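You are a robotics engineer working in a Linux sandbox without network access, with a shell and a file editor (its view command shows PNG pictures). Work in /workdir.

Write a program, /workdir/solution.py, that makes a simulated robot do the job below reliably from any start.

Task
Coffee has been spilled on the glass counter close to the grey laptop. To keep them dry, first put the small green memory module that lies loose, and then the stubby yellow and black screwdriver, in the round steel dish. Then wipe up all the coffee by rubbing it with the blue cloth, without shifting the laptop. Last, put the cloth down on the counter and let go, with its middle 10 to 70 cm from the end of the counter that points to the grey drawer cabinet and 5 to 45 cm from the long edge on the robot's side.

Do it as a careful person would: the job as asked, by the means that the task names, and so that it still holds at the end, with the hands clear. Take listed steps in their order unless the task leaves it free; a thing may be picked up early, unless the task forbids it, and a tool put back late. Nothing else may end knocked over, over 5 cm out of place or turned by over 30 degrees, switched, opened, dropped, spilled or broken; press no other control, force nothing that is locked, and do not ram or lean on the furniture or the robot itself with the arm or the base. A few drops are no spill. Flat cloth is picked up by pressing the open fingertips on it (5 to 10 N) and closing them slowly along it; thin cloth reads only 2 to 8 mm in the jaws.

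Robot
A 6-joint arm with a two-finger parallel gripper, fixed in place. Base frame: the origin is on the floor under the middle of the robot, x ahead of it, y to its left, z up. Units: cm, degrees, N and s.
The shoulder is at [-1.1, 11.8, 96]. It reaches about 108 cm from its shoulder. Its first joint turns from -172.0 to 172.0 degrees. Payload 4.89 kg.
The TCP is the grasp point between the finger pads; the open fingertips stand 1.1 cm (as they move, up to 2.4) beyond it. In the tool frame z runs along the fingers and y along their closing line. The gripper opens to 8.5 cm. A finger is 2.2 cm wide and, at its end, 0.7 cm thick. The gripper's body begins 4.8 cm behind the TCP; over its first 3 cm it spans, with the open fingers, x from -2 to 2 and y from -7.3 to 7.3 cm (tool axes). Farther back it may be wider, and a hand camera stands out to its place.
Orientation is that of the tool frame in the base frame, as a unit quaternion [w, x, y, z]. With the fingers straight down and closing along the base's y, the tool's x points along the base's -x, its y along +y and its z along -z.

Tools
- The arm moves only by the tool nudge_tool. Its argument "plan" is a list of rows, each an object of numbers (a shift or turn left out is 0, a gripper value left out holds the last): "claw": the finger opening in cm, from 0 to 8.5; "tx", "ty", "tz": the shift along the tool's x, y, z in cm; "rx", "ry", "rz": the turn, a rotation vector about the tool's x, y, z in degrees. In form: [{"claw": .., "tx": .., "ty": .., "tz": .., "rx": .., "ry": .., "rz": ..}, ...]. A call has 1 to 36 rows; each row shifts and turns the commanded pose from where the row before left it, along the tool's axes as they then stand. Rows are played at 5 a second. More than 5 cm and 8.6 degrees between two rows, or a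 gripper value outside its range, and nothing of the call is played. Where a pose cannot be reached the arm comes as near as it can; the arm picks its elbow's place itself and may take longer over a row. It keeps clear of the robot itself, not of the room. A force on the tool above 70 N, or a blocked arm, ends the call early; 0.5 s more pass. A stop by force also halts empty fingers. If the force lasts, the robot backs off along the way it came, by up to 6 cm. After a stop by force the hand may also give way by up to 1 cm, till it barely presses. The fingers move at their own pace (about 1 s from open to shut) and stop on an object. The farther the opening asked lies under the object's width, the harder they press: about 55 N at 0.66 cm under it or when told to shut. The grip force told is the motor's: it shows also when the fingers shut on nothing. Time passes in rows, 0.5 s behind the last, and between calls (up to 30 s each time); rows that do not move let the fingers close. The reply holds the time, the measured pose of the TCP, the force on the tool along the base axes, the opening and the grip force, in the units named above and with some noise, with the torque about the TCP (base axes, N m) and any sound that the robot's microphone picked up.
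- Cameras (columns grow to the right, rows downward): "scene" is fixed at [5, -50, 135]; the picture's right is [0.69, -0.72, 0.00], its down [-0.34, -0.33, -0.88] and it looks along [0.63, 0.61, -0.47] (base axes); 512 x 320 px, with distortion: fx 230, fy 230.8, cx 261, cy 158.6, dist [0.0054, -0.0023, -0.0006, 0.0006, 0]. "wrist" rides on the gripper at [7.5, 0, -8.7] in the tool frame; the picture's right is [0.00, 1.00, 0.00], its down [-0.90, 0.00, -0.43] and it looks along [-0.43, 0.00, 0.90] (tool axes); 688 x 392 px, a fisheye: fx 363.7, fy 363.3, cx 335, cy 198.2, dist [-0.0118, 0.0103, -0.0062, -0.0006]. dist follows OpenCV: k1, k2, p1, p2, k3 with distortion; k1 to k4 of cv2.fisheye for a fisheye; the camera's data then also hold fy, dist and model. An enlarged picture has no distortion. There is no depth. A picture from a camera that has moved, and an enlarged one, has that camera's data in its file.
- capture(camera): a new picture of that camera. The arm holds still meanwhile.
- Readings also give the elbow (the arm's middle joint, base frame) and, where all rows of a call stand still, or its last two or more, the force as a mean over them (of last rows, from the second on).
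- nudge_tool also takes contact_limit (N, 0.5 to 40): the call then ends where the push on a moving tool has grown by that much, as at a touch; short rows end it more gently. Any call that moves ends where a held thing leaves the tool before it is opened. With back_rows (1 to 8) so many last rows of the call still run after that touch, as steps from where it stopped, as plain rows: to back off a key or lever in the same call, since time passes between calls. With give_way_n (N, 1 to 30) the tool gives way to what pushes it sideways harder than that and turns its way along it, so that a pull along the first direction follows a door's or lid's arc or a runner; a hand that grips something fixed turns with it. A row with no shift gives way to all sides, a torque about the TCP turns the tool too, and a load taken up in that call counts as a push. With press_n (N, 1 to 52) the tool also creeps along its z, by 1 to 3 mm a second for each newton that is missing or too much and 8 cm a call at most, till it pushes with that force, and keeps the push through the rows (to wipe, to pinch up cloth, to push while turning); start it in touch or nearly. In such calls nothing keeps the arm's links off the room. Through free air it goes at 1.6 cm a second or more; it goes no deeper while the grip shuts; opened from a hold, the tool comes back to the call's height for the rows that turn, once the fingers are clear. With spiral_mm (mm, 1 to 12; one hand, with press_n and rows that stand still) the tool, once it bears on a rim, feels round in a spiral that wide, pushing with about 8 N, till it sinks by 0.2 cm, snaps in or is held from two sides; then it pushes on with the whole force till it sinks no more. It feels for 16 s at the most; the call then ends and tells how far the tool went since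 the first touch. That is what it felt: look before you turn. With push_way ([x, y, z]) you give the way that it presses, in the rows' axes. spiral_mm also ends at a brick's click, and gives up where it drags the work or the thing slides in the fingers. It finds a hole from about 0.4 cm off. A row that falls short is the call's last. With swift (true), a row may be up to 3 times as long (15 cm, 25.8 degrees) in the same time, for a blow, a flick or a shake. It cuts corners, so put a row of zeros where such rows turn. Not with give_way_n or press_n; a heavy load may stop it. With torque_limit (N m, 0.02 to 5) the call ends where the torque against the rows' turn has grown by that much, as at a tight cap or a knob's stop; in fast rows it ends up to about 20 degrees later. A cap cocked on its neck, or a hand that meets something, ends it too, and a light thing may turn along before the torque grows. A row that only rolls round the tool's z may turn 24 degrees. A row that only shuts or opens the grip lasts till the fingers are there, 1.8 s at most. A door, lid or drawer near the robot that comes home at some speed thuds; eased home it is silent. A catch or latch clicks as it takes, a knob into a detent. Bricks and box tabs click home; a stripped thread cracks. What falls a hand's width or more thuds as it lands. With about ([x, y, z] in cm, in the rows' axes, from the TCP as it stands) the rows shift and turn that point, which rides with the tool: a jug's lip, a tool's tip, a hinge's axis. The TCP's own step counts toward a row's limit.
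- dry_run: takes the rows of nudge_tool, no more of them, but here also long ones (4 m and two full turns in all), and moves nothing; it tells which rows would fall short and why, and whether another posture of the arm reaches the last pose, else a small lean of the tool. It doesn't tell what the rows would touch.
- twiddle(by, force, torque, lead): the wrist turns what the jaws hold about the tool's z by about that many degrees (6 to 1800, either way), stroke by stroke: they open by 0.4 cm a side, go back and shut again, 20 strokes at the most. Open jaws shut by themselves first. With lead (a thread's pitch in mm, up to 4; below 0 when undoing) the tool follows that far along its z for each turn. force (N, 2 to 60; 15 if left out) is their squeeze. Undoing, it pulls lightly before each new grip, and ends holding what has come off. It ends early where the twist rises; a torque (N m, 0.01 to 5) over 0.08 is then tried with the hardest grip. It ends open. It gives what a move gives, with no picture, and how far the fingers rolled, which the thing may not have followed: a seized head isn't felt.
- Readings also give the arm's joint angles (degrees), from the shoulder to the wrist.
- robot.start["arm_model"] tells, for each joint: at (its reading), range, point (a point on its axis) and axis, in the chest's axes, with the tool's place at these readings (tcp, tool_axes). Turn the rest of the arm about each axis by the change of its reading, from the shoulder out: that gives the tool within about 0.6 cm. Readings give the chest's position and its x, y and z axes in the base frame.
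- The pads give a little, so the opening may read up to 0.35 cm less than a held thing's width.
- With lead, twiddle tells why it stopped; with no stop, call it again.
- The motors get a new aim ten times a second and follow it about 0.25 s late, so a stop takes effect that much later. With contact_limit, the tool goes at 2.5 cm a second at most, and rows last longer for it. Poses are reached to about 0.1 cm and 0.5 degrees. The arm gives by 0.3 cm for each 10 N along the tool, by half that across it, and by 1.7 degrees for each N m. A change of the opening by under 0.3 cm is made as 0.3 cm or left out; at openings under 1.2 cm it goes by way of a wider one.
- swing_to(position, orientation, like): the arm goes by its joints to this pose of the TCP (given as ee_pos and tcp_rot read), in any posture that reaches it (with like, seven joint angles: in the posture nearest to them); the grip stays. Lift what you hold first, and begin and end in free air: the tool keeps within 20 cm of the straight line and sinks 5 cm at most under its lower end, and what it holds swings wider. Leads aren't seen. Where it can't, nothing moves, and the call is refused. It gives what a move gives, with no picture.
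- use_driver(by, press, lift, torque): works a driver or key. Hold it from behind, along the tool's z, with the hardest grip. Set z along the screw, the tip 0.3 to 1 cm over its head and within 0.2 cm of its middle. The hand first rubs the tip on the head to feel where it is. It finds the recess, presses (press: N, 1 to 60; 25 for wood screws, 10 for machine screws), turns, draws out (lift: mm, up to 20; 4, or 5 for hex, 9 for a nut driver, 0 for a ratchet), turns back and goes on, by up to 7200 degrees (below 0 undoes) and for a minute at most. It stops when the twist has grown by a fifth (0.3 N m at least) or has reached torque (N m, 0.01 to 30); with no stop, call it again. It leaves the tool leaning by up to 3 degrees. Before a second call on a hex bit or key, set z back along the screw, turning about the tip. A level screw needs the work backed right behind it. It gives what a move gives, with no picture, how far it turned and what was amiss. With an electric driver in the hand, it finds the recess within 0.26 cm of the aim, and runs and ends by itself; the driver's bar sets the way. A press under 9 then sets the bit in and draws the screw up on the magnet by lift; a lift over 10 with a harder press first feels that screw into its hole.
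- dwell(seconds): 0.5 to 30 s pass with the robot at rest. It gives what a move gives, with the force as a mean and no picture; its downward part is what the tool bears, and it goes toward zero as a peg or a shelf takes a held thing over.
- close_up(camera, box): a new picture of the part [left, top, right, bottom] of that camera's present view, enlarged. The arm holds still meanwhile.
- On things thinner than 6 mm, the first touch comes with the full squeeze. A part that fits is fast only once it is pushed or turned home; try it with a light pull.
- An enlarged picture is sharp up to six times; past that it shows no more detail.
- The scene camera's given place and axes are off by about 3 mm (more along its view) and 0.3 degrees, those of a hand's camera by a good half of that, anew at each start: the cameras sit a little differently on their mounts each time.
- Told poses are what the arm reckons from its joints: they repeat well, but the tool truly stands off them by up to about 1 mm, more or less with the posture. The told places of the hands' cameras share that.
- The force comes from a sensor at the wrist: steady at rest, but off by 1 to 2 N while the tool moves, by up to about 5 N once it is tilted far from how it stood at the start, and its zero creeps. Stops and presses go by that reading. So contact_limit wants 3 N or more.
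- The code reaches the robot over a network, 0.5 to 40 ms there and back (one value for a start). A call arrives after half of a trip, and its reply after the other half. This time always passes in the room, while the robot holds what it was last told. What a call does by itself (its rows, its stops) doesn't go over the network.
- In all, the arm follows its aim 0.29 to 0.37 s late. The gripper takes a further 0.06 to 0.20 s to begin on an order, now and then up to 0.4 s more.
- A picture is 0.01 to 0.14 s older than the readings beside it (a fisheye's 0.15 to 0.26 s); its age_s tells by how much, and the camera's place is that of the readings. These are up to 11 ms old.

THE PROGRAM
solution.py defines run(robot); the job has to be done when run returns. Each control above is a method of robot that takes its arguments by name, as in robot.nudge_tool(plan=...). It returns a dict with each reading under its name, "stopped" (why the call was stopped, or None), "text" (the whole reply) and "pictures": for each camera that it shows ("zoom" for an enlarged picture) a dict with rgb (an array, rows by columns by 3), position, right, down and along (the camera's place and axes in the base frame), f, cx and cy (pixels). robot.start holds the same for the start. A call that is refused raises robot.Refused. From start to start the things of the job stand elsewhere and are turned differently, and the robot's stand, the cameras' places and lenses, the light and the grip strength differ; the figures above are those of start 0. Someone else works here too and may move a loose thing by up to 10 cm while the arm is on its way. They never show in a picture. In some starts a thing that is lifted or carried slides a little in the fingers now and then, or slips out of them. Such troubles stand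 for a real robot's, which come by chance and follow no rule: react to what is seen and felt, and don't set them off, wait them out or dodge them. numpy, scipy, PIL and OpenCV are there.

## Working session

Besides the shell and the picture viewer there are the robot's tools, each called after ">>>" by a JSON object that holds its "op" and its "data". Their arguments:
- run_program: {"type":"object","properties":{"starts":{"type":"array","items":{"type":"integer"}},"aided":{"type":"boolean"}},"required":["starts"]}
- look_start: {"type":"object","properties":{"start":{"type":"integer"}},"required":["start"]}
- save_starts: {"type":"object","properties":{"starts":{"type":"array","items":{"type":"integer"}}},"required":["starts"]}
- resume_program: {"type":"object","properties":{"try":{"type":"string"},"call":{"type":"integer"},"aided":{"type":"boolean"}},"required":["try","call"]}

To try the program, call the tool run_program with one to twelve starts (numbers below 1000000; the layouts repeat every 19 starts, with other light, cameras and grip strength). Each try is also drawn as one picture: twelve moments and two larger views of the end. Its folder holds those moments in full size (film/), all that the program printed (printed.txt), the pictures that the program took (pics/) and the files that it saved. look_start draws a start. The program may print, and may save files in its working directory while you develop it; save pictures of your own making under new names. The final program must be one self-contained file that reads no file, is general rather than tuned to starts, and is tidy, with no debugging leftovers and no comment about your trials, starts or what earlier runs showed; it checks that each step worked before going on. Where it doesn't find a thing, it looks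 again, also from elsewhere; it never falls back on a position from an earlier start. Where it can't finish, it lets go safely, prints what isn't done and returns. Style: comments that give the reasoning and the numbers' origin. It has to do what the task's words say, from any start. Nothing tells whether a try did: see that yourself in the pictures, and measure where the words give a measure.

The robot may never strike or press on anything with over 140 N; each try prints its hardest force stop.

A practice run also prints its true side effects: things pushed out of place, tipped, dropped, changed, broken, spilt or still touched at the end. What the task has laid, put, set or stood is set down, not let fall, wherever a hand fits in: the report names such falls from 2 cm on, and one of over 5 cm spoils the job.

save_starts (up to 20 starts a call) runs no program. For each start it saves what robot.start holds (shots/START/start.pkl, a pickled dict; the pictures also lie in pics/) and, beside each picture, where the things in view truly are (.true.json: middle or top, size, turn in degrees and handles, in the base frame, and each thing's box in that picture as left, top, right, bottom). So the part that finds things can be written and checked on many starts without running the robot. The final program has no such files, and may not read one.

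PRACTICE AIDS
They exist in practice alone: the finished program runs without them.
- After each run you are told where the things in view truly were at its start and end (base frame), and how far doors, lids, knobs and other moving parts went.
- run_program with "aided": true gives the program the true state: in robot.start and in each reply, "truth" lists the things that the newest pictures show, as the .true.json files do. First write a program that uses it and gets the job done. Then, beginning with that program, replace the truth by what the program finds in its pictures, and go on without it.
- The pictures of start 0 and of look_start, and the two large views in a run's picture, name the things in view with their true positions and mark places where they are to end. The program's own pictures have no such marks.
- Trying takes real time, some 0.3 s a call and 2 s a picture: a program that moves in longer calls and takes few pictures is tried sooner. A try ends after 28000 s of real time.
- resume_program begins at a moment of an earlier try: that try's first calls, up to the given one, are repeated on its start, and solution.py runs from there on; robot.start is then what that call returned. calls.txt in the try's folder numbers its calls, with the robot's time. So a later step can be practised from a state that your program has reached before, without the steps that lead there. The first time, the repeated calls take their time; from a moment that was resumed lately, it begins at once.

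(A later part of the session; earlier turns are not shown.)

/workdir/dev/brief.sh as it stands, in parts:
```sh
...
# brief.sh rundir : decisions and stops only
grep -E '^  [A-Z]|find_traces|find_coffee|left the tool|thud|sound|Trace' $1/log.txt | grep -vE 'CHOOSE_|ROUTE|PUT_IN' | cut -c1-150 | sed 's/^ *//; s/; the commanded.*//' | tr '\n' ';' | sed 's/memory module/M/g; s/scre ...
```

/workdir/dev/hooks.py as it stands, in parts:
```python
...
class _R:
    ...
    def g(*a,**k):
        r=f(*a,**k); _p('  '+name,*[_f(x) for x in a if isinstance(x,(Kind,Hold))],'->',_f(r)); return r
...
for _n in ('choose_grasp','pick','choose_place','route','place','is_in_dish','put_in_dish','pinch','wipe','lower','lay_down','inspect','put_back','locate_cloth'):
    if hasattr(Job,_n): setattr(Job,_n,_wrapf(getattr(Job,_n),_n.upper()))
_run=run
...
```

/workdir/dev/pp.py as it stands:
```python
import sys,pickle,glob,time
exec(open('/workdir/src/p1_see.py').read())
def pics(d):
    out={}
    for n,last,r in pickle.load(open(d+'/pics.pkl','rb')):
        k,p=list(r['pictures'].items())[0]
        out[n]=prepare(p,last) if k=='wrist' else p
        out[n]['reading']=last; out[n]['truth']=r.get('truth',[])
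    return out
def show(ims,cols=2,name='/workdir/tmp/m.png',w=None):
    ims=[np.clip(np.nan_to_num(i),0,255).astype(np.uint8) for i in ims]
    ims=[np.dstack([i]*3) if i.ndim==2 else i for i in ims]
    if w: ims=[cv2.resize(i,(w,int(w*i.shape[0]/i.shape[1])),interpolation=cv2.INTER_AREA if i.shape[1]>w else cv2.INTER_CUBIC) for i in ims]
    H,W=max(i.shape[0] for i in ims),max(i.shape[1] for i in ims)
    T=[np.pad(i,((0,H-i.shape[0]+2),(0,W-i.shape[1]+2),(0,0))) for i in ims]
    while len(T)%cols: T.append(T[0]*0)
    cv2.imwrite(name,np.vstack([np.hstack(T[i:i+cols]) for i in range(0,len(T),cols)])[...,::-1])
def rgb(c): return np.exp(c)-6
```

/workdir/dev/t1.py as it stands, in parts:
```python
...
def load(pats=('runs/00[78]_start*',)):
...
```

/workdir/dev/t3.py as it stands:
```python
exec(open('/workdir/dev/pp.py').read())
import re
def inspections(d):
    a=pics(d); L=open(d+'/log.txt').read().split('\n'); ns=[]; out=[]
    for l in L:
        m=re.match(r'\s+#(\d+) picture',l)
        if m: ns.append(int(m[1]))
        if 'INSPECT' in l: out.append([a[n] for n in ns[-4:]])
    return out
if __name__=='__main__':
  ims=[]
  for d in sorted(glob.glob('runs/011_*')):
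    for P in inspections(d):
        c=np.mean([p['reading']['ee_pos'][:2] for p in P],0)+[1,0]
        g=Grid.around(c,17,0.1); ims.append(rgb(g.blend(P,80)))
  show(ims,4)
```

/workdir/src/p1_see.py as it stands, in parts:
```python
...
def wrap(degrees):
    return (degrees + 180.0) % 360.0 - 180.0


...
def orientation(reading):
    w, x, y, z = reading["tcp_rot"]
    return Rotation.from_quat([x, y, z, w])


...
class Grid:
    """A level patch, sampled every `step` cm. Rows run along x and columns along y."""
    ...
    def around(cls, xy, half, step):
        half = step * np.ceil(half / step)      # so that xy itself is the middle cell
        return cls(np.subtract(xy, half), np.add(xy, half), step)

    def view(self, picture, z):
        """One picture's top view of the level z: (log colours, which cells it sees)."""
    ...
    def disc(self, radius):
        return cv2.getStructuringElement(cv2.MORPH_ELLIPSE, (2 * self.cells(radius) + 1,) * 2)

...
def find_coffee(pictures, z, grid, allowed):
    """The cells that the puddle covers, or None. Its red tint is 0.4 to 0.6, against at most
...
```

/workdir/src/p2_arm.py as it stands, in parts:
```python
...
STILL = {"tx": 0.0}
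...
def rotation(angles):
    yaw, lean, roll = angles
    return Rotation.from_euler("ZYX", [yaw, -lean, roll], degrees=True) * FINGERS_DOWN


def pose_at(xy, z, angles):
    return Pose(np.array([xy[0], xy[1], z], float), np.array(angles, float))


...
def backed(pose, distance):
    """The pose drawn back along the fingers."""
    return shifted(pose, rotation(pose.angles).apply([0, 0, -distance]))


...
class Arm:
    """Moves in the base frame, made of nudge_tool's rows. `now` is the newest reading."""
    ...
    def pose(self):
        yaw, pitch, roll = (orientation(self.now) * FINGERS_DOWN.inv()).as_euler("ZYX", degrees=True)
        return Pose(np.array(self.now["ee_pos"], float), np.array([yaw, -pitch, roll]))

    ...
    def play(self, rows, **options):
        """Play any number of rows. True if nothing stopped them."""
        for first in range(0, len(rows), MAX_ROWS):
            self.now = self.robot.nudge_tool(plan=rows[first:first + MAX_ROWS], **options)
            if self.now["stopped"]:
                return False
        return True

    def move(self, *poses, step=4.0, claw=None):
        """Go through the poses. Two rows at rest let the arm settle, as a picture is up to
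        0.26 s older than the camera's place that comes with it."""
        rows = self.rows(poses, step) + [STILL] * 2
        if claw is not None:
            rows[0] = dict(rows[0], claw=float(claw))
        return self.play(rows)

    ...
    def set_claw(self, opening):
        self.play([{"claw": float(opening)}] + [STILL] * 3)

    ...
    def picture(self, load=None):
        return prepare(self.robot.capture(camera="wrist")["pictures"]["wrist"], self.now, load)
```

```bash
cd /workdir && f(){ grep -v 'picture$' $1 | sed 's/the force on the tool changed.*/TOUCH/; s/; the commanded.*//' | cut -c1-130; }; echo == 5; f runs/012_start5/log.txt | sed -n '/CHOOSE_GRASP mem/,/PUT_IN_DISH mem/p' | grep -E 'TRUE|left|PICK|GRASP|find_thing|w 3.0|w 6'; echo == 8; f runs/012_start8/log.txt | sed -n '/CHOOSE_GRASP mem/,/PUT_IN_DISH mem/p'; echo == 3;  f runs/012_start3/log.txt | sed -n '/find_thing mem/,/PICK memory module -> Hold/p'
```

```text
== 5
  CHOOSE_GRASP memory module -> ((0,3.00,4.80),Pose([65.2 30.3 82.4],[42.  0. -0.]))
  find_thing memory module -> Found(65.05,30.10,44,s0.85)
    #21 t38 n4 [65.09, 30.13, 82.35] F [0.6, 0.2, 0.5] w 3.0 27.5 
  PICK memory module -> Hold(memory module,0)
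    #23 t40 n7 [65.1, 30.15, 87.26] F [0.0, -0.3, 0.2] w 3.0 27.4 
    #24 t42 n31 [62.61, 17.38, 87.28] F [0.5, 0.0, 0.0] w 2.4 0.1 stopped in row 7: the held thing left the tool
      TRUE emory module [62.7, 21.4, 80.2] 39.0 0 
  find_thing memory module -> Found(62.57,21.60,38,s0.90)
  find_thing memory module -> Found(62.57,21.60,38,s0.87)
  CHOOSE_GRASP memory module -> ((0,3.00,4.80),Pose([62.6 21.6 82.1],[38.  0. -0.]))
  find_thing memory module -> Found(62.57,21.60,38,s0.86)
    #39 t65 n4 [62.62, 21.61, 82.34] F [0.4, -0.3, 0.4] w 3.0 26.8 
  PICK memory module -> Hold(memory module,0)
    #41 t67 n7 [62.63, 21.6, 87.24] F [-0.1, -0.2, -0.4] w 3.0 26.7 
    #42 t70 n26 [68.38, 1.55, 87.21] F [0.1, 0.0, -0.1] w 2.4 0.1 stopped in row 13: the held thing left the tool
      TRUE emory module [65.9, 2.4, 80.2] 19.0 0 
  find_thing memory module -> Found(65.82,2.55,18,s0.86)
  CHOOSE_GRASP memory module -> ((0,3.00,4.80),Pose([65.8  2.6 82.1],[18.  0. -0.]))
  find_thing memory module -> Found(65.82,2.55,18,s0.87)
    #55 t91 n4 [65.83, 2.63, 82.34] F [0.8, -0.4, -0.1] w 3.0 26.9 
  PICK memory module -> Hold(memory module,0)
    #57 t93 n7 [65.85, 2.64, 87.24] F [0.1, 0.3, -0.5] w 3.0 27.0 
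    #58 t96 n16 [81.13, -10.26, 87.38] F [-0.2, 0.3, -0.1] w 2.4 0.0 stopped in row 11: the held thing left the tool
      TRUE emory module [79.0, -8.6, 80.2] 60.0 0 
  find_thing memory module -> Found(78.96,-8.33,60,s0.86)
  CHOOSE_GRASP memory module -> ((90,6.80,8.30),Pose([79.  -8.3 81.1],[-30.   0.   0.]))
  find_thing memory module -> Found(79.11,-8.33,60,s0.82)
    #71 t117 n4 [79.12, -8.29, 81.7] F [-0.1, -0.2, 2.7] w 6.77 26.8 
  PICK memory module -> Hold(memory module,90)
    #73 t119 n7 [79.12, -8.31, 86.51] F [0.3, -0.3, -0.7] w 6.77 26.7 
    #74 t121 n6 [85.37, -11.57, 86.57] F [-0.3, 0.3, 0.3] w 6.77 26.6 
      TRUE emory module [85.4, -11.6, 85.1] 82.0 0 
    #76 t123 n3 [85.28, -11.55, 86.55] F [-0.2, -0.1, -0.4] w 6.77 26.9 
    #77 t127 n23 [85.2, -11.51, 83.08] F [0.2, -0.1, 0.7] w 6.77 26.6 stopped in row 17: TOUCH
      TRUE emory module [85.3, -11.5, 81.6] 82.0 0 
  find_thing memory module -> Found(85.81,-11.35,82,s0.87)
  find_thing memory module -> Found(85.21,-11.35,82,s0.84)
== 8
  CHOOSE_GRASP memory module -> ((0,3.00,4.80),Pose([91.7 31.8 82.2],[76.  5.  0.]))
    #18 t29 n12 [91.61, 31.34, 88.25] F [-0.1, 0.1, 0.0] w 4.85 0.1 
  find_thing memory module -> Found(91.85,31.95,76,s0.82)
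    #20 t30 n3 [91.74, 31.45, 87.18] F [-0.7, 0.2, 0.2] w 4.85 0.0 
    #21 t36 n24 [91.85, 31.88, 82.08] F [0.1, -0.2, 0.5] w 4.85 0.0 stopped in row 23: TOUCH
    #22 t37 n3 [91.84, 31.87, 82.3] F [-0.7, 0.1, -0.7] w 4.85 0.0 
    #23 t39 n4 [91.81, 31.85, 82.42] F [-0.1, 0.5, 1.6] w 3.0 24.2 
  PICK memory module -> Hold(memory module,0)
    #24 dry every row is in reach
  CHOOSE_PLACE -> ([ 88.8  -37.45],[-22.59   4.56   0.07])
    #25 t41 n7 [91.74, 31.47, 87.2] F [-0.4, 0.2, -0.7] w 3.0 24.3 
  ROUTE -> [ 88.8  -37.45]
    #26 t49 n36 [88.97, -37.44, 87.36] F [-0.7, 0.3, -0.8] w 3.0 23.6 
    #27 t50 n2 [88.97, -37.44, 87.35] F [-0.7, 0.3, -0.7] w 3.0 23.5 
      TRUE emory module [89.1, -37.5, 85.1] -22.0 1 
  find_dish -> Found(90.50,-35.10,0,s0.73)
    #29 t52 n3 [89.38, -37.51, 87.34] F [-0.8, 0.3, -0.6] w 2.4 0.1 stopped in row 3: the held thing left the tool
    #30 t55 n23 [89.34, -37.53, 84.1] F [-0.2, 0.4, 1.0] w 2.4 0.0 stopped in row 16: TOUCH
  LOWER -> 1.67
    #31 t57 n4 [89.34, -37.53, 84.1] F [0.0, 0.6, -0.2] w 4.0 0.2 
    #32 t59 n7 [88.83, -37.35, 91.06] F [-0.5, 0.2, -0.6] w 4.0 0.1 
  PLACE -> None
    #33 t61 n5 [83.53, -34.89, 96.86] F [-0.6, 0.2, -0.8] w 4.0 0.1 
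    #34 t63 n4 [83.54, -34.89, 96.85] F [-0.4, 0.1, -0.9] w 8.53 0.0 
    #35 t64 n3 [83.48, -34.96, 96.88] F [-0.3, 0.0, -0.3] w 8.53 0.0 
      TRUE emory module [90.2, -37.7, 81.6] -26.0 0 
  find_thing memory module -> Found(90.99,-37.98,-26,s0.79)
  find_dish -> Found(90.64,-35.13,0,s0.79)
  find_thing memory module -> Found(90.24,-37.63,-26,s0.74)
  IS_IN_DISH memory module -> True
  PUT_IN_DISH memory module -> None
== 3
  find_thing memory module -> Found(87.35,12.90,-46,s0.76)
  find_thing screwdriver -> Found(67.00,19.50,-72,s0.86)
    #12 t20 n4 [54.13, 47.96, 123.03] F [1.6, 1.4, -1.1] w 8.52 0.1 
    #13 t24 n16 [85.42, 12.72, 97.19] F [0.8, 0.4, -1.1] w 8.52 0.0 
  find_thing memory module -> Found(87.35,13.00,-46,s0.85)
  find_dish -> Found(79.60,26.45,0,s0.31)
  IS_IN_DISH memory module -> False
    #15 dry every row is in reach
  CHOOSE_GRASP memory module -> ((0,3.00,4.80),Pose([87.3 13.  82.4],[-46.   0.   0.]))
    #16 t27 n11 [87.38, 13.06, 88.35] F [0.6, -0.5, -1.3] w 4.84 0.0 
  find_thing memory module -> Found(87.50,13.20,-46,s0.87)
    #18 t28 n3 [87.58, 13.18, 87.32] F [1.4, -0.2, -0.8] w 4.84 0.0 
    #19 t34 n24 [87.54, 13.18, 82.06] F [0.4, 0.2, -0.7] w 4.84 0.1 stopped in row 23: TOUCH
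    #20 t35 n3 [87.55, 13.18, 82.25] F [0.5, 0.5, -1.0] w 4.84 0.1 
    #21 t37 n4 [87.55, 13.18, 82.3] F [0.4, 1.3, 0.3] w 2.52 0.1 
    #22 t39 n4 [87.55, 13.18, 82.3] F [0.2, 0.9, -1.1] w 4.84 0.0 
    #23 t40 n6 [87.5, 13.2, 88.29] F [0.1, 0.8, -1.7] w 4.84 0.0 
  PICK memory module -> None
    #24 t42 n5 [87.43, 13.12, 97.29] F [1.4, 0.4, -2.1] w 4.84 0.0 
    #25 t44 n4 [87.43, 13.12, 97.29] F [1.4, 0.6, -1.9] w 8.52 0.1 
    #26 t47 n9 [85.53, 12.89, 97.19] F [0.4, 0.0, -0.9] w 8.52 0.0 
      TRUE emory module [85.3, 18.2, 80.2] -45.0 0 
  find_thing memory module -> Found(85.00,18.30,-44,s0.87)
    #28 t48 n4 [83.01, 17.86, 97.29] F [1.1, 0.9, -1.4] w 8.52 0.0 
  find_thing memory module -> Found(85.00,18.30,-44,s0.86)
  find_dish -> Found(91.85,24.75,0,s0.27)
  IS_IN_DISH memory module -> False
    #30 dry every row is in reach
  CHOOSE_GRASP memory module -> ((0,3.00,4.80),Pose([85.  18.3 82.4],[-44.   0.   0.]))
    #31 t52 n12 [85.03, 18.27, 88.31] F [0.7, 1.1, -0.7] w 4.84 0.0 
  find_thing memory module -> Found(85.15,18.45,-44,s0.85)
    #33 t54 n3 [85.12, 18.51, 87.37] F [0.5, 0.1, -1.4] w 4.84 0.1 
    #34 t59 n25 [85.16, 18.51, 82.08] F [0.6, -0.1, -0.7] w 4.84 0.3 stopped in row 24: TOUCH
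    #35 t60 n3 [85.17, 18.51, 82.28] F [0.2, 0.5, -1.3] w 4.84 0.0 
    #36 t62 n4 [85.17, 18.52, 82.31] F [0.9, 0.2, -1.3] w 3.0 26.3 
  PICK memory module -> Hold(memory module,0)
  find_thing memory module -> Found(94.09,-15.45,-8,s0.85)
  find_dish -> Found(93.94,-12.60,0,s0.75)
  find_thing memory module -> Found(93.49,-15.35,-8,s0.81)
  IS_IN_DISH memory module -> True
  PUT_IN_DISH memory module -> None
    #49 t85 n4 [89.67, -14.76, 97.01] F [0.6, -0.1, -0.8] w 8.52 0.1 
    #50 t88 n13 [65.02, 18.82, 97.07] F [-0.2, -0.4, -1.5] w 8.52 0.1 
  find_thing screwdriver -> Found(67.00,19.50,-70,s0.89)
  find_dish -> Found(71.85,7.35,0,s0.32)
  IS_IN_DISH screwdriver -> False
    #52 dry every row is in reach
  CHOOSE_GRASP screwdriver -> ((0,3.40,5.60),Pose([67.  19.5 81.9],[-70.   0.   0.]))
    #53 t92 n15 [66.97, 19.51, 87.92] F [-0.5, 0.7, -1.6] w 5.64 0.1 
  find_thing screwdriver -> Found(67.45,19.60,112,s0.78)
    #55 t94 n3 [67.48, 19.59, 86.91] F [-0.1, 0.4, -1.2] w 5.64 0.1 
    #56 t98 n16 [67.47, 19.58, 82.92] F [0.7, 0.3, -0.7] w 5.64 0.1 
    #57 t100 n4 [67.47, 19.58, 82.92] F [0.4, 0.3, -0.7] w 3.6 33.3 
  PICK screwdriver -> Hold(screwdriver,0)
    #58 dry every row is in reach
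  CHOOSE_PLACE -> ([ 96.19 -11.6 ],[-8.16  0.38 -0.16])
    #59 t102 n7 [67.47, 19.58, 87.83] F [-0.3, 0.5, -1.8] w 3.6 32.7 
  ROUTE -> [89.45 12.4 ]
    #60 t108 n27 [96.1, -11.68, 87.69] F [0.8, 0.3, -2.1] w 3.6 32.9 
      TRUE  screwdriver [98.3, -12.2, 86.4] -11.0 1 
  find_dish -> Found(93.79,-12.75,0,s0.71)
    #62 t109 n3 [95.95, -11.81, 87.65] F [0.3, 0.2, -2.2] w 3.6 33.0 
    #63 t111 n22 [96.07, -11.84, 86.38] F [0.6, 0.2, -1.1] w 3.6 32.6 stopped in row 8: TOUCH
  LOWER -> 3.45
    #64 dry every row is in reach
  CHOOSE_PLACE -> ([ 96.04 -11.75],[-8.27  0.69  0.05])
    #65 t113 n4 [95.94, -11.81, 87.84] F [0.4, 0.3, -2.0] w 3.6 32.2 
    #66 t114 n4 [96.07, -11.74, 87.85] F [0.4, -0.4, -2.0] w 3.6 32.1 
      TRUE  screwdriver [98.2, -12.2, 86.7] -11.0 1 
  find_dish -> Found(93.84,-12.70,0,s0.72)
    #68 t116 n3 [96.07, -11.74, 87.86] F [0.4, -0.5, -1.6] w 3.6 32.7 
    #69 t118 n23 [96.16, -11.69, 86.29] F [0.3, 0.0, -1.6] w 3.6 33.1 stopped in row 9: TOUCH
  LOWER -> 3.36
    #70 dry every row is in reach
  CHOOSE_PLACE -> ([ 96.09 -11.7 ],[-8.24  1.03  0.08])
    #71 t120 n4 [96.13, -11.72, 87.82] F [0.8, 0.2, -3.1] w 3.6 32.7 
    #72 t121 n4 [96.04, -11.69, 87.83] F [0.4, 0.3, -1.4] w 3.6 32.6 
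  find_dish -> Found(93.89,-12.65,0,s0.73)
    #74 t122 n3 [96.12, -11.64, 87.9] F [0.4, 0.1, -1.8] w 3.6 33.2 
    #75 t125 n23 [96.09, -11.67, 86.11] F [1.1, 0.3, -2.3] w 3.55 32.6 stopped in row 10: TOUCH
  LOWER -> 3.17
    #76 t126 n4 [96.09, -11.67, 86.11] F [1.2, 0.5, -1.4] w 4.44 0.1 
    #77 t128 n7 [95.8, -11.62, 93.05] F [0.5, 0.1, -1.1] w 4.44 0.0 
  PLACE -> None
    #78 t130 n4 [90.43, -10.93, 97.06] F [0.5, -0.2, -0.6] w 4.44 0.1 
    #79 t132 n4 [90.43, -10.92, 97.05] F [0.3, -0.5, -0.5] w 8.52 0.1 
    #80 t133 n3 [90.27, -10.86, 96.99] F [0.0, 0.4, -1.0] w 8.52 0.0 
      TRUE  screwdriver [98.1, -12.5, 84.2] -12.0 30 
  find_thing screwdriver -> Found(96.87,-12.07,-10,s0.81)
  find_dish -> Found(93.92,-12.62,0,s0.69)
  find_thing screwdriver -> Found(96.02,-11.92,-10,s0.86)
  IS_IN_DISH screwdriver -> True
  PUT_IN_DISH screwdriver -> None
    #82 t136 n7 [73.9, -2.62, 100.01] F [0.9, 0.9, -1.4] w 8.52 0.1 
    #84 t138 n5 [73.47, 7.36, 100.03] F [1.1, 0.7, -1.0] w 8.52 0.1 
    #86 t140 n5 [81.5, 7.58, 99.93] F [1.1, 1.4, -0.6] w 8.52 0.1 
    #88 t141 n5 [81.9, -2.33, 100.04] F [1.6, 1.2, -1.5] w 8.52 0.1 
  find_coffee -> arr(7020, 2)~[80.3  2.1]
  find_traces -> arr(64, 2)~[77.4  1.1]
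  INSPECT -> arr(7084, 2)~[80.3  2.1]
    #90 t143 n4 [81.9, -2.31, 100.03] F [2.1, 0.9, -1.6] w 8.52 0.0 
    #91 t146 n13 [76.08, 37.77, 107.63] F [1.4, 0.8, -1.2] w 8.52 0.0  out of reach, approached as far as the arm can: row 11 (row
    #93 t147 n5 [72.16, 44.34, 107.73] F [1.2, 0.8, -0.9] w 8.52 0.1  out of reach, approached as far as the arm can: row 3 (row 3
  find_cloth -> arr(2778, 2)~[73.7 43.6]
  LOCATE_CLOTH -> [73.74 43.64]
    #95 t150 n10 [73.63, 43.65, 85.99] F [-0.2, 0.2, -0.8] w 8.52 0.1 
    #96 t155 n24 [73.65, 43.67, 81.16] F [0.9, 0.3, -0.7] w 8.52 0.3 stopped in row 23: TOUCH
    #98 t174 n32 [73.72, 43.64, 82.46] F [1.3, -0.2, 7.3] w 0.24 7.2 
  PINCH -> False
    #99 t175 n3 [73.71, 43.65, 82.58] F [0.6, 0.3, -1.5] w 0.24 7.1 
    #100 t178 n4 [73.71, 43.66, 82.59] F [0.5, 0.3, -1.7] w 4.99 0.0 
    #101 t179 n6 [73.63, 43.6, 96.99] F [0.2, -0.4, -1.2] w 4.99 0.1 
    #102 t181 n4 [73.63, 43.6, 96.98] F [-0.1, -0.4, -1.2] w 8.52 0.2 
    #103 t183 n6 [76.05, 39.65, 106.94] F [2.1, 0.5, -0.4] w 8.52 0.1  out of reach, approached as far as the arm can: row 4 (row 
      TRUE eaning cloth [74.4, 43.5, 80.9]   0.72
    #105 t184 n5 [73.58, 43.17, 107.35] F [0.9, 0.5, -1.0] w 8.52 0.1  out of reach, approached as far as the arm can: row 2 (row 
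  find_cloth -> arr(1931, 2)~[74.  43.1]
  LOCATE_CLOTH -> [73.96 43.09]
    #107 t187 n10 [74.09, 43.26, 85.96] F [0.6, -0.1, -0.9] w 8.52 0.1 
    #108 t192 n23 [74.14, 43.24, 81.16] F [0.6, 0.4, -0.6] w 8.52 0.4 stopped in row 22: TOUCH
    #110 t209 n32 [74.19, 43.23, 82.46] F [0.3, -1.8, 7.4] w 0.24 10.0 
    #111 t212 n13 [74.14, 43.19, 98.07] F [-0.1, 0.3, -1.7] w 0.24 9.8 
  PINCH -> True
    #112 t216 n19 [80.42, 2.2, 98.53] F [1.2, 0.7, -0.7] w 0.24 9.4 
    #113 t218 n4 [80.42, 2.2, 98.53] F [1.0, 0.4, -1.0] w 0.24 9.5 
    #114 t221 n14 [80.3, 2.12, 84.52] F [0.4, 0.1, -0.4] w 0.24 9.0 
    #115 t224 n12 [80.23, 2.22, 82.73] F [0.0, 0.2, 1.7] w 0.24 9.1 stopped in row 10: TOUCH
    #116 t232 n36 [80.24, -1.22, 82.65] F [2.2, -2.7, 6.3] w 0.24 9.2 
    #117 t239 n36 [79.74, 4.74, 82.63] F [2.4, -2.0, 6.7] w 0.24 9.1 
    #118 t247 n35 [86.47, 5.41, 82.61] F [-1.3, 2.1, 7.7] w 0.24 9.3 
    #119 t255 n36 [82.17, 0.75, 82.61] F [2.5, 2.4, 6.2] w 0.24 9.5 
    #120 t263 n36 [75.64, -0.43, 82.63] F [3.1, 2.8, 7.9] w 0.24 9.9 
    #121 t270 n31 [75.57, 6.87, 82.62] F [-1.6, -2.7, 7.6] w 0.24 9.1 
    #122 t277 n36 [80.33, 5.32, 82.62] F [3.2, -0.4, 5.9] w 0.24 9.7 
    #123 t285 n36 [73.99, 0.33, 82.64] F [0.5, 3.1, 7.1] w 0.24 9.9 
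    #124 t293 n35 [84.25, -3.82, 82.63] F [-2.3, 0.2, 7.7] w 0.24 9.6 
    #125 t296 n11 [80.36, 2.07, 82.62] F [2.5, -2.3, 7.0] w 0.24 9.6 
  WIPE -> True
    #126 t298 n6 [80.26, 2.18, 98.01] F [-0.2, 0.5, -0.6] w 0.24 9.0 
    #127 t302 n19 [73.42, 43.61, 98.6] F [0.8, 0.1, -1.0] w 0.24 8.9 
    #128 t303 n4 [73.43, 43.59, 98.61] F [0.9, 0.2, -0.8] w 0.24 9.4 
    #129 t307 n14 [73.25, 43.7, 84.56] F [0.7, -0.3, -1.0] w 0.24 9.3 
    #130 t309 n13 [73.17, 43.65, 83.07] F [0.3, 0.8, 1.3] w 0.24 9.6 stopped in row 10: TOUCH
    #131 t310 n3 [73.16, 43.66, 83.59] F [0.5, -0.3, -0.6] w 0.24 9.1 
    #132 t312 n4 [73.16, 43.66, 83.6] F [0.4, 0.0, -0.8] w 5.04 0.2 
    #133 t314 n6 [73.14, 43.65, 96.93] F [1.0, 0.5, -1.5] w 5.04 0.1 
    #134 t316 n4 [73.14, 43.65, 96.93] F [1.1, 0.8, -1.5] w 8.52 0.1 
    #135 t318 n6 [75.68, 39.52, 107.37] F [0.9, 0.9, 0.1] w 8.52 0.0  out of reach, approached as far as the arm can: row 4 (row 4
      TRUE eaning cloth [73.4, 42.7, 81.8]   0.2
    #137 t319 n5 [72.58, 44.08, 107.58] F [0.9, 0.7, -1.2] w 8.52 0.1  out of reach, approached as far as the arm can: row 2 (row 
  find_cloth -> arr(407, 2)~[71.9 41.6]
  LOCATE_CLOTH -> [71.88 41.62]
  LAY_DOWN -> None
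    #139 t323 n14 [73.79, -2.68, 99.95] F [0.6, 0.9, -1.1] w 8.52 0.1 
    #141 t324 n5 [73.45, 7.38, 99.97] F [1.4, 0.4, -0.3] w 8.52 0.0 
    #143 t326 n5 [81.47, 7.67, 99.96] F [0.4, 1.2, -1.0] w 8.52 0.1 
    #145 t328 n5 [81.96, -2.36, 99.97] F [1.6, 1.7, -1.1] w 8.52 0.1 
  find_coffee -> None
  find_traces -> None
  INSPECT -> None
    #147 t329 n4 [81.95, -2.36, 99.96] F [1.3, 1.7, -1.2] w 8.52 0.0 
    #148 t331 n6 [89.65, -14.74, 97.03] F [0.8, 0.5, -0.3] w 8.52 0.0 
  find_thing memory module -> Found(94.09,-15.40,-8,s0.85)
  find_dish -> Found(93.94,-12.55,0,s0.71)
  find_thing memory module -> Found(93.49,-15.30,-8,s0.81)
  IS_IN_DISH memory module -> True
  PUT_IN_DISH memory module -> None
    #150 t333 n4 [89.64, -14.71, 97.03] F [1.2, 0.4, -0.5] w 8.52 0.1 
    #151 t335 n3 [90.33, -11.15, 97.01] F [0.3, -0.2, -0.8] w 8.52 0.1 
  find_thing screwdriver -> Found(96.87,-12.02,-10,s0.81)
  find_dish -> Found(93.92,-12.77,0,s0.69)
  find_thing screwdriver -> Found(96.02,-11.87,-10,s0.86)
  IS_IN_DISH screwdriver -> True
  PUT_IN_DISH screwdriver -> None
```

```bash
cd /workdir && cat > dev/t5.py <<'E'
exec(open('/workdir/dev/pp.py').read())
def held(pat='runs/01[02-9]_*',key='stubby',lo=3.2,hi=3.9):
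    for d in sorted(glob.glob(pat)):
        for n,p in pics(d).items():
            r=p['reading']
            if r['grasp_force']>8 and lo<r['gripper_width']<hi:
                t=[t for t in p['truth'] if key in t['name']]
                if t: yield d,n,p,t[0]; break
if __name__=='__main__':
  ims=[]
  for d,n,p,t in held():
    r=p['reading']; R=orientation(r)
    print(d,n,np.round(R.inv().apply(np.array(t['centre'])-r['ee_pos']),1),t['yaw'],t.get('tilt'),np.round((R*Rotation.from_quat([0,1,0,0]).inv()).as_euler('ZYX',degrees=True)))
    ims.append(p['rgb'][:,150:540])
  show(ims[:8],4,w=340)
  for d,n,p,t in held(key='eight',lo=2.7,hi=3.15):
    r=p['reading']; R=orientation(r)
    print(d,n,np.round(R.inv().apply(np.array(t['centre'])-r['ee_pos']),1),t['yaw'],t.get('tilt'),np.round((R*Rotation.from_quat([0,1,0,0]).inv()).as_euler('ZYX',degrees=True)))
E
python3 dev/t5.py; head -5 runs/012_start7/calls.txt | cut -c1-150; grep -n 'press_n' runs/012_start7/calls.txt | head -3 | cut -c1-200
```

```text
runs/010_start0 47 [-2.4  0.   1.3] -8.0 0 [-8. -0. -0.]
runs/010_start16 46 [ 2.4 -0.   1.4] 175.0 0 [-5. -0.  0.]
runs/012_start1 46 [ 2.5 -0.2  1.4] 166.0 1 [-16.   0.   0.]
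runs/012_start11 65 [ 2.1 -0.1  1.4] 162.0 9 [-19.  -9.   0.]
runs/012_start2 46 [2.3 0.1 1.5] 160.0 0 [-18.  -0.   0.]
runs/012_start3 61 [-2.2 -0.2  1.3] -11.0 1 [-8. -0.  0.]
runs/012_start5 96 [ 2.3 -0.1  1.4] 175.0 6 [-8. -0. -0.]
runs/012_start6 52 [-2.1  0.1  1.3] -20.0 10 [-23.  -9.  -0.]
runs/012_start7 47 [-2.2 -0.1  1.3] -27.0 0 [-25.   0.   0.]
runs/012_start8 52 [ 2.3 -0.1  1.1] 158.0 11 [-22.  -9.  -0.]
runs/010_start0 26 [-0.2 -0.1  2.2] -8.0 3 [-8. -3. -0.]
runs/010_start16 25 [-0.2 -0.   2.1] 174.0 0 [-6.  0.  0.]
runs/012_start1 25 [ 0.2 -0.1  2.2] -16.0 1 [-16.  -0.  -0.]
runs/012_start11 29 [-0.2 -0.   2.5] 160.0 0 [-19. -12.  -0.]
runs/012_start2 25 [-0.2  0.   2.2] 162.0 0 [-18.   0.   0.]
runs/012_start3 40 [-0.2 -0.1  2.1] -8.0 0 [-8.  0. -0.]
runs/012_start6 27 [-0.2  0.   2.2] -23.0 6 [-23.  -6.  -0.]
runs/012_start7 26 [-0.5  0.1  2.1] 155.0 3 [-25.  -3.   0.]
runs/012_start8 28 [ 0.  -0.   2.3] -22.0 1 [-22.  -5.  -0.]
1 1.5 s nudge_tool
2 4.0 s nudge_tool
3 4.1 s capture
4 6.2 s nudge_tool
5 6.3 s capture
```

View /workdir/tmp/m.png

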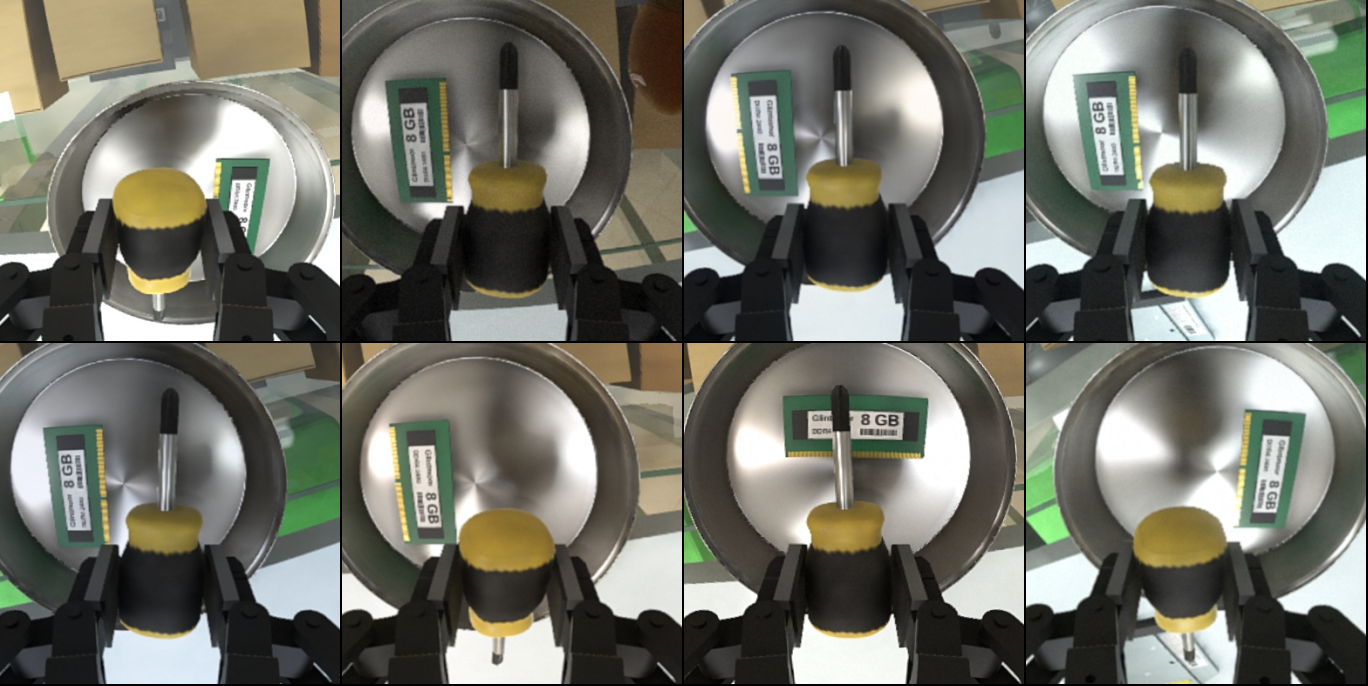

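```bash
cd /workdir && for d in runs/01[12]_*; do echo -n "$d: "; grep -E ' n3[0-3] .* w 0\.| n(1[0-9]|2[0-9]) .*F \[[^]]*, [5-9]\.[0-9]\] w 0\.' $d/log.txt | grep -B0 -E ' n3[0-3] ' | awk '{printf "%s/%s ", $(NF-1), $NF}'; echo; done | cut -c1-260; sed -n 68,74p runs/012_start7/calls.txt
cat > dev/t4.py <<'E'
exec(open('/workdir/dev/t3.py').read().split("if __name__")[0])
def strength(P,g):
    maps=[]
    for p in P:
        col,seen=g.view(p,80)
        f=cv2.GaussianBlur(col[...,0]-col[...,1],(0,0),0.15/g.step)
        maps.append(np.where(seen,cv2.morphologyEx(f,cv2.MORPH_TOPHAT,g.disc(1.5)),np.inf))
    s=np.where(np.isfinite(maps).sum(0)>=3,np.min(maps,0),0)
    return ndimage.grey_opening(s,size=(2,2))
for d in sorted(glob.glob(sys.argv[1])):
    I=inspections(d); dish=[t for p in I[0] for t in p['truth'] if 'dish' in t['name']]
    c=np.mean([p['reading']['ee_pos'][:2] for p in I[0]],0)+[1,0]; g=Grid.around(c,18,0.1)
    ok=np.ones(g.xy.shape[:2],bool) if not dish else np.linalg.norm(g.xy-dish[0]['centre'][:2],axis=-1)>8.35
    cof=find_coffee(I[0],80,g,ok); dist=cKDTree(cof).query(g.xy)[0]; o=[]
    for P in I[1:4]:
        s=strength(P,g)*ok; o.append('/'.join('%.3f'%s[dist<r].max() for r in (3,6,9)))
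    print(d,o)
E
python3 dev/t4.py 'runs/01[012]_*'
```

```text
runs/011_start11: 0.23/14.7 --/-- 0.55/46.6 --/-- 0.48/64.5 
runs/011_start15: 0.24/16.9 --/-- 0.6/30.3 --/-- 0.68/34.2 
runs/011_start4: 0.19/65.9 --/-- 0.61/30.0 --/-- 0.61/33.7 
runs/012_start1: 0.25/13.9 --/-- 0.53/52.9 --/-- 0.67/31.4 --/-- 0.59/40.6 --/-- 0.59/26.7 
runs/012_start11: 0.23/8.6 0.64/37.2 
runs/012_start2: 0.2/66.8 --/-- 0.43/66.8 
runs/012_start3: 0.24/7.2 0.24/10.0 0.24/9.1 
runs/012_start5: 0.24/15.7 
runs/012_start6: 0.24/9.0 --/-- 0.69/59.9 0.69/58.1 --/-- 0.72/52.2 0.69/48.5 --/-- 0.63/51.4 --/-- 0.72/38.0 --/-- 0.69/31.7 0.63/28.4 
runs/012_start7: 0.24/6.0 0.48/7.3 0.48/15.8 
runs/012_start8: 0.25/9.3 
68 117.8 s capture
69 120.8 s nudge_tool
70 126.0 s nudge_tool
71 126.0 s capture
72 144.7 s nudge_tool
73 146.1 s nudge_tool
74 148.2 s nudge_tool
runs/010_start0 ['0.009/0.018/0.019']
runs/010_start16 ['0.021/0.025/0.025']
runs/011_start11 ['0.141/0.141/0.141', '0.012/0.015/0.036', '0.012/0.015/0.021']
runs/011_start15 ['0.104/0.104/0.104', '0.010/0.030/0.030', '0.010/0.027/0.027']
runs/011_start4 ['0.119/0.119/0.119', '0.008/0.014/0.015', '0.010/0.016/0.023']
runs/012_start1 ['0.016/0.018/0.018', '0.017/0.020/0.020', '0.017/0.017/0.023']
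runs/012_start11 ['0.011/0.017/0.022']
runs/012_start2 ['0.010/0.030/0.030', '0.010/0.030/0.030']
runs/012_start3 ['0.009/0.015/0.015']
runs/012_start5 ['0.017/0.023/0.029']
runs/012_start6 ['0.013/0.027/0.027', '0.014/0.025/0.025', '0.013/0.021/0.021']
runs/012_start7 ['0.010/0.018/0.018']
runs/012_start8 ['0.008/0.017/0.018']
```

```bash
cd /workdir && cat > solution.py <<'E'
def run(robot):
    def go(name, rows, **k):
        r = robot.nudge_tool(plan=rows, **k)
        print(name, r['time'], r['ee_pos'][2], r['ft_force'], r['gripper_width'], r['grasp_force'], r['stopped'])
    S = {'tx': 0.0}
    print(robot.start['gripper_width'], robot.start['grasp_force'])
    go('still', [S] * 3)
    go('shut', [{'claw': 0.0}] + [S] * 2)
    go('up', [{'tz': -0.3}] + [S] * 2)
    go('shut', [{'claw': 0.0}] + [S] * 2)
    go('0.4', [{'claw': 0.4}] + [S] * 2)
    go('shut', [{'claw': 0.0}] + [S] * 2)
    go('1.3+shut', [{'claw': 1.3}, {'claw': 0.0}] + [S] * 2)
    go('lift', [{'tz': -1.5}] * 5 + [S] * 2)
E
```

```text
(no output)
```

>>> {"op": "resume_program", "data": {"try": "012_start7", "call": 72, "aided": true}}

```text
start 7: the program ran to its end; ended at 158 s after 8 calls; force stops 0; side effects: cloth is still touched; cloth was laid on the spill, not wiped over it; picture: runs/013_start7/film.png
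truly, at the start (base frame, cm): eight gigabyte memory module middle [82.1, 14.0, 80.2], turned -97.0 degrees; steel parts dish middle [88.6, -38.5, 82.1], turned -43.0 degrees; stubby screwdriver middle [64.4, -0.2, 81.6], turned -51.0 degrees; cleaning cloth middle [69.2, 43.8, 80.1], its own corners [[57.4, 54.4, 80.1], [58.4, 32.7, 80.2], [80.4, 33.6, 80.1], [79.4, 55.3, 80.2]], 100% lying open; left counter top top [70.0, 46.0, 80.0], turned -90.0 degrees; service cover middle [47.7, -31.3, 82.7], turned -85.0 degrees; laptop middle [55.4, -32.3, 81.6], turned -85.0 degrees; base cover middle [55.3, -32.3, 82.7], turned -85.0 degrees; laptop lid middle [55.3, -32.3, 80.5], turned to -0.0 degrees (shut 0.0, open 135.0)
truly, at the end (base frame, cm): steel parts dish middle [88.6, -38.5, 82.1], turned -43.0 degrees; cleaning cloth middle [68.8, 42.9, 84.1], its own corners [[60.9, 46.0, 80.1], [59.9, 40.0, 80.1], [72.5, 39.4, 80.1], [78.8, 43.6, 80.1]], 31% lying open; left counter top top [70.0, 46.0, 80.0], turned -90.0 degrees; pen middle [86.0, 52.0, 80.5], turned -20.0 degrees; eject pin middle [49.8, 33.2, 80.0], turned -55.0 degrees; kitchen scale tare button middle [50.8, 61.9, 81.9], slid to -0.0 (shut 0.0, open 0.2); kitchen scale middle [59.0, 68.0, 80.9], turned -86.0 degrees; mouse box middle [67.0, 52.0, 63.2], turned -88.0 degrees; adapter box middle [78.5, 31.0, 65.5], turned -92.0 degrees; spray bottle middle [83.0, 70.0, 93.5], turned 110.0 degrees; webcam box middle [67.0, 68.0, 64.5], turned -91.0 degrees; adapter box middle [78.0, 19.0, 65.5], turned -88.0 degrees
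truly, parts that move: laptop lid turns from 0 (shut) to 135 (open) degrees: -0 at the start, -0 to -0 on the way, -0 at the end; spray bottle trigger turns from 0 (shut) to 20 (open) degrees: -0 at the start, -0 to -0 on the way, -0 at the end; kitchen scale tare button slides from 0 (shut) to 2 (open) mm: -0 at the start, -0 to -0 on the way, -0 at the end; disc tray slides from 0 (shut) to 115 (open) mm: 0 at the start, 0 to 0 on the way, 0 at the end; middle left sliding door slides from 0 (shut) to 500 (open) mm: 0 at the start, 0 to 0 on the way, 0 at the end; far left sliding door slides from 0 (shut) to 500 (open) mm: 0 at the start, 0 to 0 on the way, 0 at the end
0.24 6.3
still 146.1 82.5 [-0.1, -0.8, 6.3] 0.24 6.2 None
shut 147.4 82.5 [-0.3, -1.0, 6.1] 0.24 5.9 None
up 148.7 82.52 [0.5, -0.5, 2.0] 0.24 5.8 None
shut 150.0 82.52 [0.7, -0.4, 2.1] 0.24 5.5 None
0.4 151.4 82.52 [0.6, -0.3, 2.1] 0.33 0.9 None
shut 153.1 82.51 [0.7, -0.1, 2.4] 0.2 52.8 None
1.3+shut 155.8 82.51 [0.4, -0.3, 2.4] 0.2 52.9 None
lift 157.9 89.98 [0.7, -0.2, -0.7] 0.2 52.9 None
```

```bash
cd /workdir && sed -n 19,26p runs/012_start7/calls.txt; python3 -c "
import json;j=json.load(open('runs/012_start7/pics/000_scene.json'));print({k:j[k] for k in('position','along')})"; cat > solution.py <<'E'
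import numpy as np, json
from scipy.spatial.transform import Rotation as R
def run(robot):
    S = {'tx': 0.0}
    r = robot.nudge_tool(plan=[{'tz': -4.0}] * 7 + [S])
    p = robot.capture(camera='scene')['pictures']['scene']
    c = np.array(p['position']); print(c, p['along'])
    for d in (40, 50, 60):
        pos = c + d * np.array(p['along']) + [0, 0, 6]
        z = c - pos; z /= np.linalg.norm(z)
        for tilt in (0.8, 1.2, 0.3):
            zz = z + tilt * np.array([0, 0, -1.0]); zz /= np.linalg.norm(zz)
            for s in (1, -1):
                y = s * np.cross(zz, [0, 0, 1]); y /= np.linalg.norm(y)
                q = R.from_matrix(np.array([np.cross(y, zz), y, zz]).T).as_quat()
                try:
                    r = robot.swing_to(position=list(map(float, pos)), orientation=[float(q[3]), *map(float, q[:3])])
                except robot.Refused as e:
                    continue
                v = np.array(r['ee_pos']) + 2.2 * zz - c
                u = p['cx'] + p['f'] * (v @ p['right']) / (v @ p['along']); w = p['cy'] + p['f'] * (v @ p['down']) / (v @ p['along'])
                robot.close_up(camera='scene', box=[int(u - 40), int(w - 25), int(u + 40), int(w + 25)]); print('ok', d, tilt)
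                return
E
```

```text
19 35.6 s nudge_tool
20 36.9 s nudge_tool
21 39.1 s nudge_tool
22 39.1 s dry_run
23 39.1 s dry_run
24 41.3 s nudge_tool
25 47.8 s nudge_tool
26 47.8 s capture
{'position': [5.0, 65.0, 151.0], 'along': [0.7866, -0.1459, -0.5999]}
```

>>> {"op": "resume_program", "data": {"try": "012_start7", "call": 21, "aided": true}}

```text
start 7: the program ran to its end; ended at 42 s after 20 calls; force stops 0; side effects: memorygb is still touched; picture: runs/014_start7/film.png
truly, at the start (base frame, cm): eight gigabyte memory module middle [82.1, 14.0, 80.2], turned -97.0 degrees; steel parts dish middle [88.6, -38.5, 82.1], turned -43.0 degrees; stubby screwdriver middle [64.4, -0.2, 81.6], turned -51.0 degrees; cleaning cloth middle [69.2, 43.8, 80.1], its own corners [[57.4, 54.4, 80.1], [58.4, 32.7, 80.2], [80.4, 33.6, 80.1], [79.4, 55.3, 80.2]], 100% lying open; left counter top top [70.0, 46.0, 80.0], turned -90.0 degrees; service cover middle [47.7, -31.3, 82.7], turned -85.0 degrees; laptop middle [55.4, -32.3, 81.6], turned -85.0 degrees; base cover middle [55.3, -32.3, 82.7], turned -85.0 degrees; laptop lid middle [55.3, -32.3, 80.5], turned to -0.0 degrees (shut 0.0, open 135.0)
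truly, at the end (base frame, cm): eight gigabyte memory module middle [82.1, 14.1, 108.2], turned -96.0 degrees; steel parts dish middle [88.6, -38.5, 82.1], turned -43.0 degrees; stubby screwdriver middle [64.4, -0.2, 81.6], turned -51.0 degrees; cleaning cloth middle [69.2, 43.8, 80.1], its own corners [[57.4, 54.4, 80.1], [58.4, 32.7, 80.2], [80.4, 33.6, 80.1], [79.4, 55.3, 80.2]], 100% lying open; left counter top top [70.0, 46.0, 80.0], turned -90.0 degrees
truly, parts that move: laptop lid turns from 0 (shut) to 135 (open) degrees: -0 at the start, -0 to -0 on the way, -0 at the end; spray bottle trigger turns from 0 (shut) to 20 (open) degrees: -0 at the start, -0 to -0 on the way, -0 at the end; kitchen scale tare button slides from 0 (shut) to 2 (open) mm: -0 at the start, -0 to -0 on the way, -0 at the end
[  5.  65. 151.] [ 0.7866 -0.1459 -0.5999]
```

```bash
cd /workdir && cat src/p1_see.py src/p2_arm.py > solution.py && cat >> solution.py <<'E'
def run(robot):
    class R:
        start = dict(robot.start, arm_model={'point': [[6, 0, 0]]}); start['chest position'] = [0, 0, 96]
        nudge_tool = staticmethod(robot.nudge_tool)
    a = Arm(R)
    a.move(backed(a.pose, 20))
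    a.move(pose_at((55, 25), 112, (-37, 0, 0)), pose_at((42, 36), 112, (-37, -85, 0)))
    print(a.pose, a.now['stopped'], a.now['gripper_width'])
    p = robot.capture(camera='scene')['pictures']['scene']
    v = orientation(a.now).apply([0, 0, 2.2]) + a.pose.position - p['position']
    u = p['cx'] + p['f'] * (v @ p['right']) / (v @ p['along']); w = p['cy'] + p['f'] * (v @ p['down']) / (v @ p['along'])
    print(u, w)
    robot.close_up(camera='scene', box=[int(max(0, u - 40)), int(w - 25), int(u + 40), int(w + 25)])
E
```

```text
(no output)
```

>>> {"op": "resume_program", "data": {"try": "012_start7", "call": 21, "aided": true}}

```text
start 7: the program ran to its end; ended at 48 s after 4 calls; force stops 0; side effects: memorygb is still touched; picture: runs/015_start7/film.png
truly, at the start (base frame, cm): eight gigabyte memory module middle [82.1, 14.0, 80.2], turned -97.0 degrees; steel parts dish middle [88.6, -38.5, 82.1], turned -43.0 degrees; stubby screwdriver middle [64.4, -0.2, 81.6], turned -51.0 degrees; cleaning cloth middle [69.2, 43.8, 80.1], its own corners [[57.4, 54.4, 80.1], [58.4, 32.7, 80.2], [80.4, 33.6, 80.1], [79.4, 55.3, 80.2]], 100% lying open; left counter top top [70.0, 46.0, 80.0], turned -90.0 degrees; service cover middle [47.7, -31.3, 82.7], turned -85.0 degrees; laptop middle [55.4, -32.3, 81.6], turned -85.0 degrees; base cover middle [55.3, -32.3, 82.7], turned -85.0 degrees; laptop lid middle [55.3, -32.3, 80.5], turned to -0.0 degrees (shut 0.0, open 135.0)
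truly, at the end (base frame, cm): eight gigabyte memory module middle [40.3, 37.3, 111.1], turned 143.0 degrees; steel parts dish middle [88.6, -38.5, 82.1], turned -43.0 degrees; stubby screwdriver middle [64.4, -0.2, 81.6], turned -51.0 degrees; cleaning cloth middle [69.2, 43.8, 80.1], its own corners [[57.4, 54.4, 80.1], [58.4, 32.7, 80.2], [80.4, 33.6, 80.1], [79.4, 55.3, 80.2]], 100% lying open; left counter top top [70.0, 46.0, 80.0], turned -90.0 degrees
truly, parts that move: laptop lid turns from 0 (shut) to 135 (open) degrees: -0 at the start, -0 to -0 on the way, -0 at the end
Pose(position=array([ 42.01,  36.01, 111.79]), angles=array([-37.73129522, -85.10486332,  -0.93832186])) None 2.99
332.09283600655124 184.91462438119902
```

```bash
cd /workdir && ls runs/015_start7/pics | tail -4; cp $(ls runs/015_start7/pics/*zoom*.png | tail -1) tmp/m.png
```

```text
032_scene.json
032_scene.png
033_zoom.json
033_zoom.png
```

View /workdir/tmp/m.png

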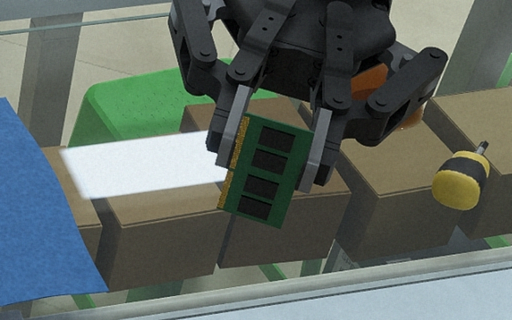

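```bash
cd /workdir && cat src/p1_see.py src/p2_arm.py > solution.py && cat >> solution.py <<'E'
def run(robot):
    a = Arm.__new__(Arm); a.robot = robot; a.now = robot.last
    a.move(backed(a.pose, 20))
    a.move(pose_at((60, 18), 112, (10, 0, 0)), pose_at((58, 18), 104, (10, -85, 0)))
    p = a.pose
    a.play([{'ry': 5.5 * (1 if (rotation((10,-85,0)).inv()*rotation((10,-90,0))).as_rotvec()[1] > 0 else -1)}] * 6)
    R = orientation(a.now); t = R.inv().apply([0, 0, -1.5])
    a.play([dict(tx=float(t[0]), ty=float(t[1]), tz=float(t[2]))] * 4 + [STILL] * 2)
    print(a.now['ee_pos'], R.apply([0, 0, 1]), a.now['stopped'])
    a.set_claw(8.5)
    a.play([dict(tx=float(-t[0]), ty=float(-t[1]), tz=float(-t[2]))] * 4)
    a.play([{'ry': -5.5 * (1 if (rotation((10,-85,0)).inv()*rotation((10,-90,0))).as_rotvec()[1] > 0 else -1)}] * 6 + [STILL])
    a.move(pose_at((60, 10), 123, (0, -10, 0))); a.picture()
    r = robot.capture(camera='wrist')
    t = [t for t in r['truth'] if 'eight' in t['name']][0]; print(t)
    xy = np.array(t['centre'][:2])
    a.move(pose_at((60, 29), 123, (0, -10, 0))); a.picture()
    a.move(pose_at(xy - [2, 0], 97, (10, 0, 0))); a.picture()
    a.move(pose_at(xy, 88, (wrap(2 * t['yaw']) / 2, 0, 0)), claw=4.8); a.picture()
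E
sed -i 's/a.now = robot.last/a.now = robot.start/' solution.py; cat dev/hooks.py | sed 's/if hasattr(Job,_n)/if False/' >> solution.py
```

```text
(no output)
```

>>> {"op": "resume_program", "data": {"try": "012_start7", "call": 21, "aided": true}}

```text
start 7: the program ran to its end; ended at 60 s after 10 calls; force stops 0; side effects: memorygb was dropped, not set down; eight gigabyte memory module was let fall 17 cm into its place; picture: runs/016_start7/film.png
truly, at the start (base frame, cm): eight gigabyte memory module middle [82.1, 14.0, 80.2], turned -97.0 degrees; steel parts dish middle [88.6, -38.5, 82.1], turned -43.0 degrees; stubby screwdriver middle [64.4, -0.2, 81.6], turned -51.0 degrees; cleaning cloth middle [69.2, 43.8, 80.1], its own corners [[57.4, 54.4, 80.1], [58.4, 32.7, 80.2], [80.4, 33.6, 80.1], [79.4, 55.3, 80.2]], 100% lying open; left counter top top [70.0, 46.0, 80.0], turned -90.0 degrees; service cover middle [47.7, -31.3, 82.7], turned -85.0 degrees; laptop middle [55.4, -32.3, 81.6], turned -85.0 degrees; base cover middle [55.3, -32.3, 82.7], turned -85.0 degrees; laptop lid middle [55.3, -32.3, 80.5], turned to -0.0 degrees (shut 0.0, open 135.0)
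truly, at the end (base frame, cm): 
truly, parts that move: laptop lid turns from 0 (shut) to 135 (open) degrees: -0 at the start, -0 to -0 on the way, -0 at the end
[58.01, 17.92, 97.92] [-0.86934474 -0.15309784  0.46989443] None
Traceback (most recent call last):
  File "solution.py", line 553, in run
    _run(r)
    ~~~~^^^
  File "solution.py", line 504, in run
    t = [t for t in r['truth'] if 'eight' in t['name']][0]; print(t)
        ~~~~~~~~~~~~~~~~~~~~~~~~~~~~~~~~~~~~~~~~~~~~~~~^^^
IndexError: list index out of range
```

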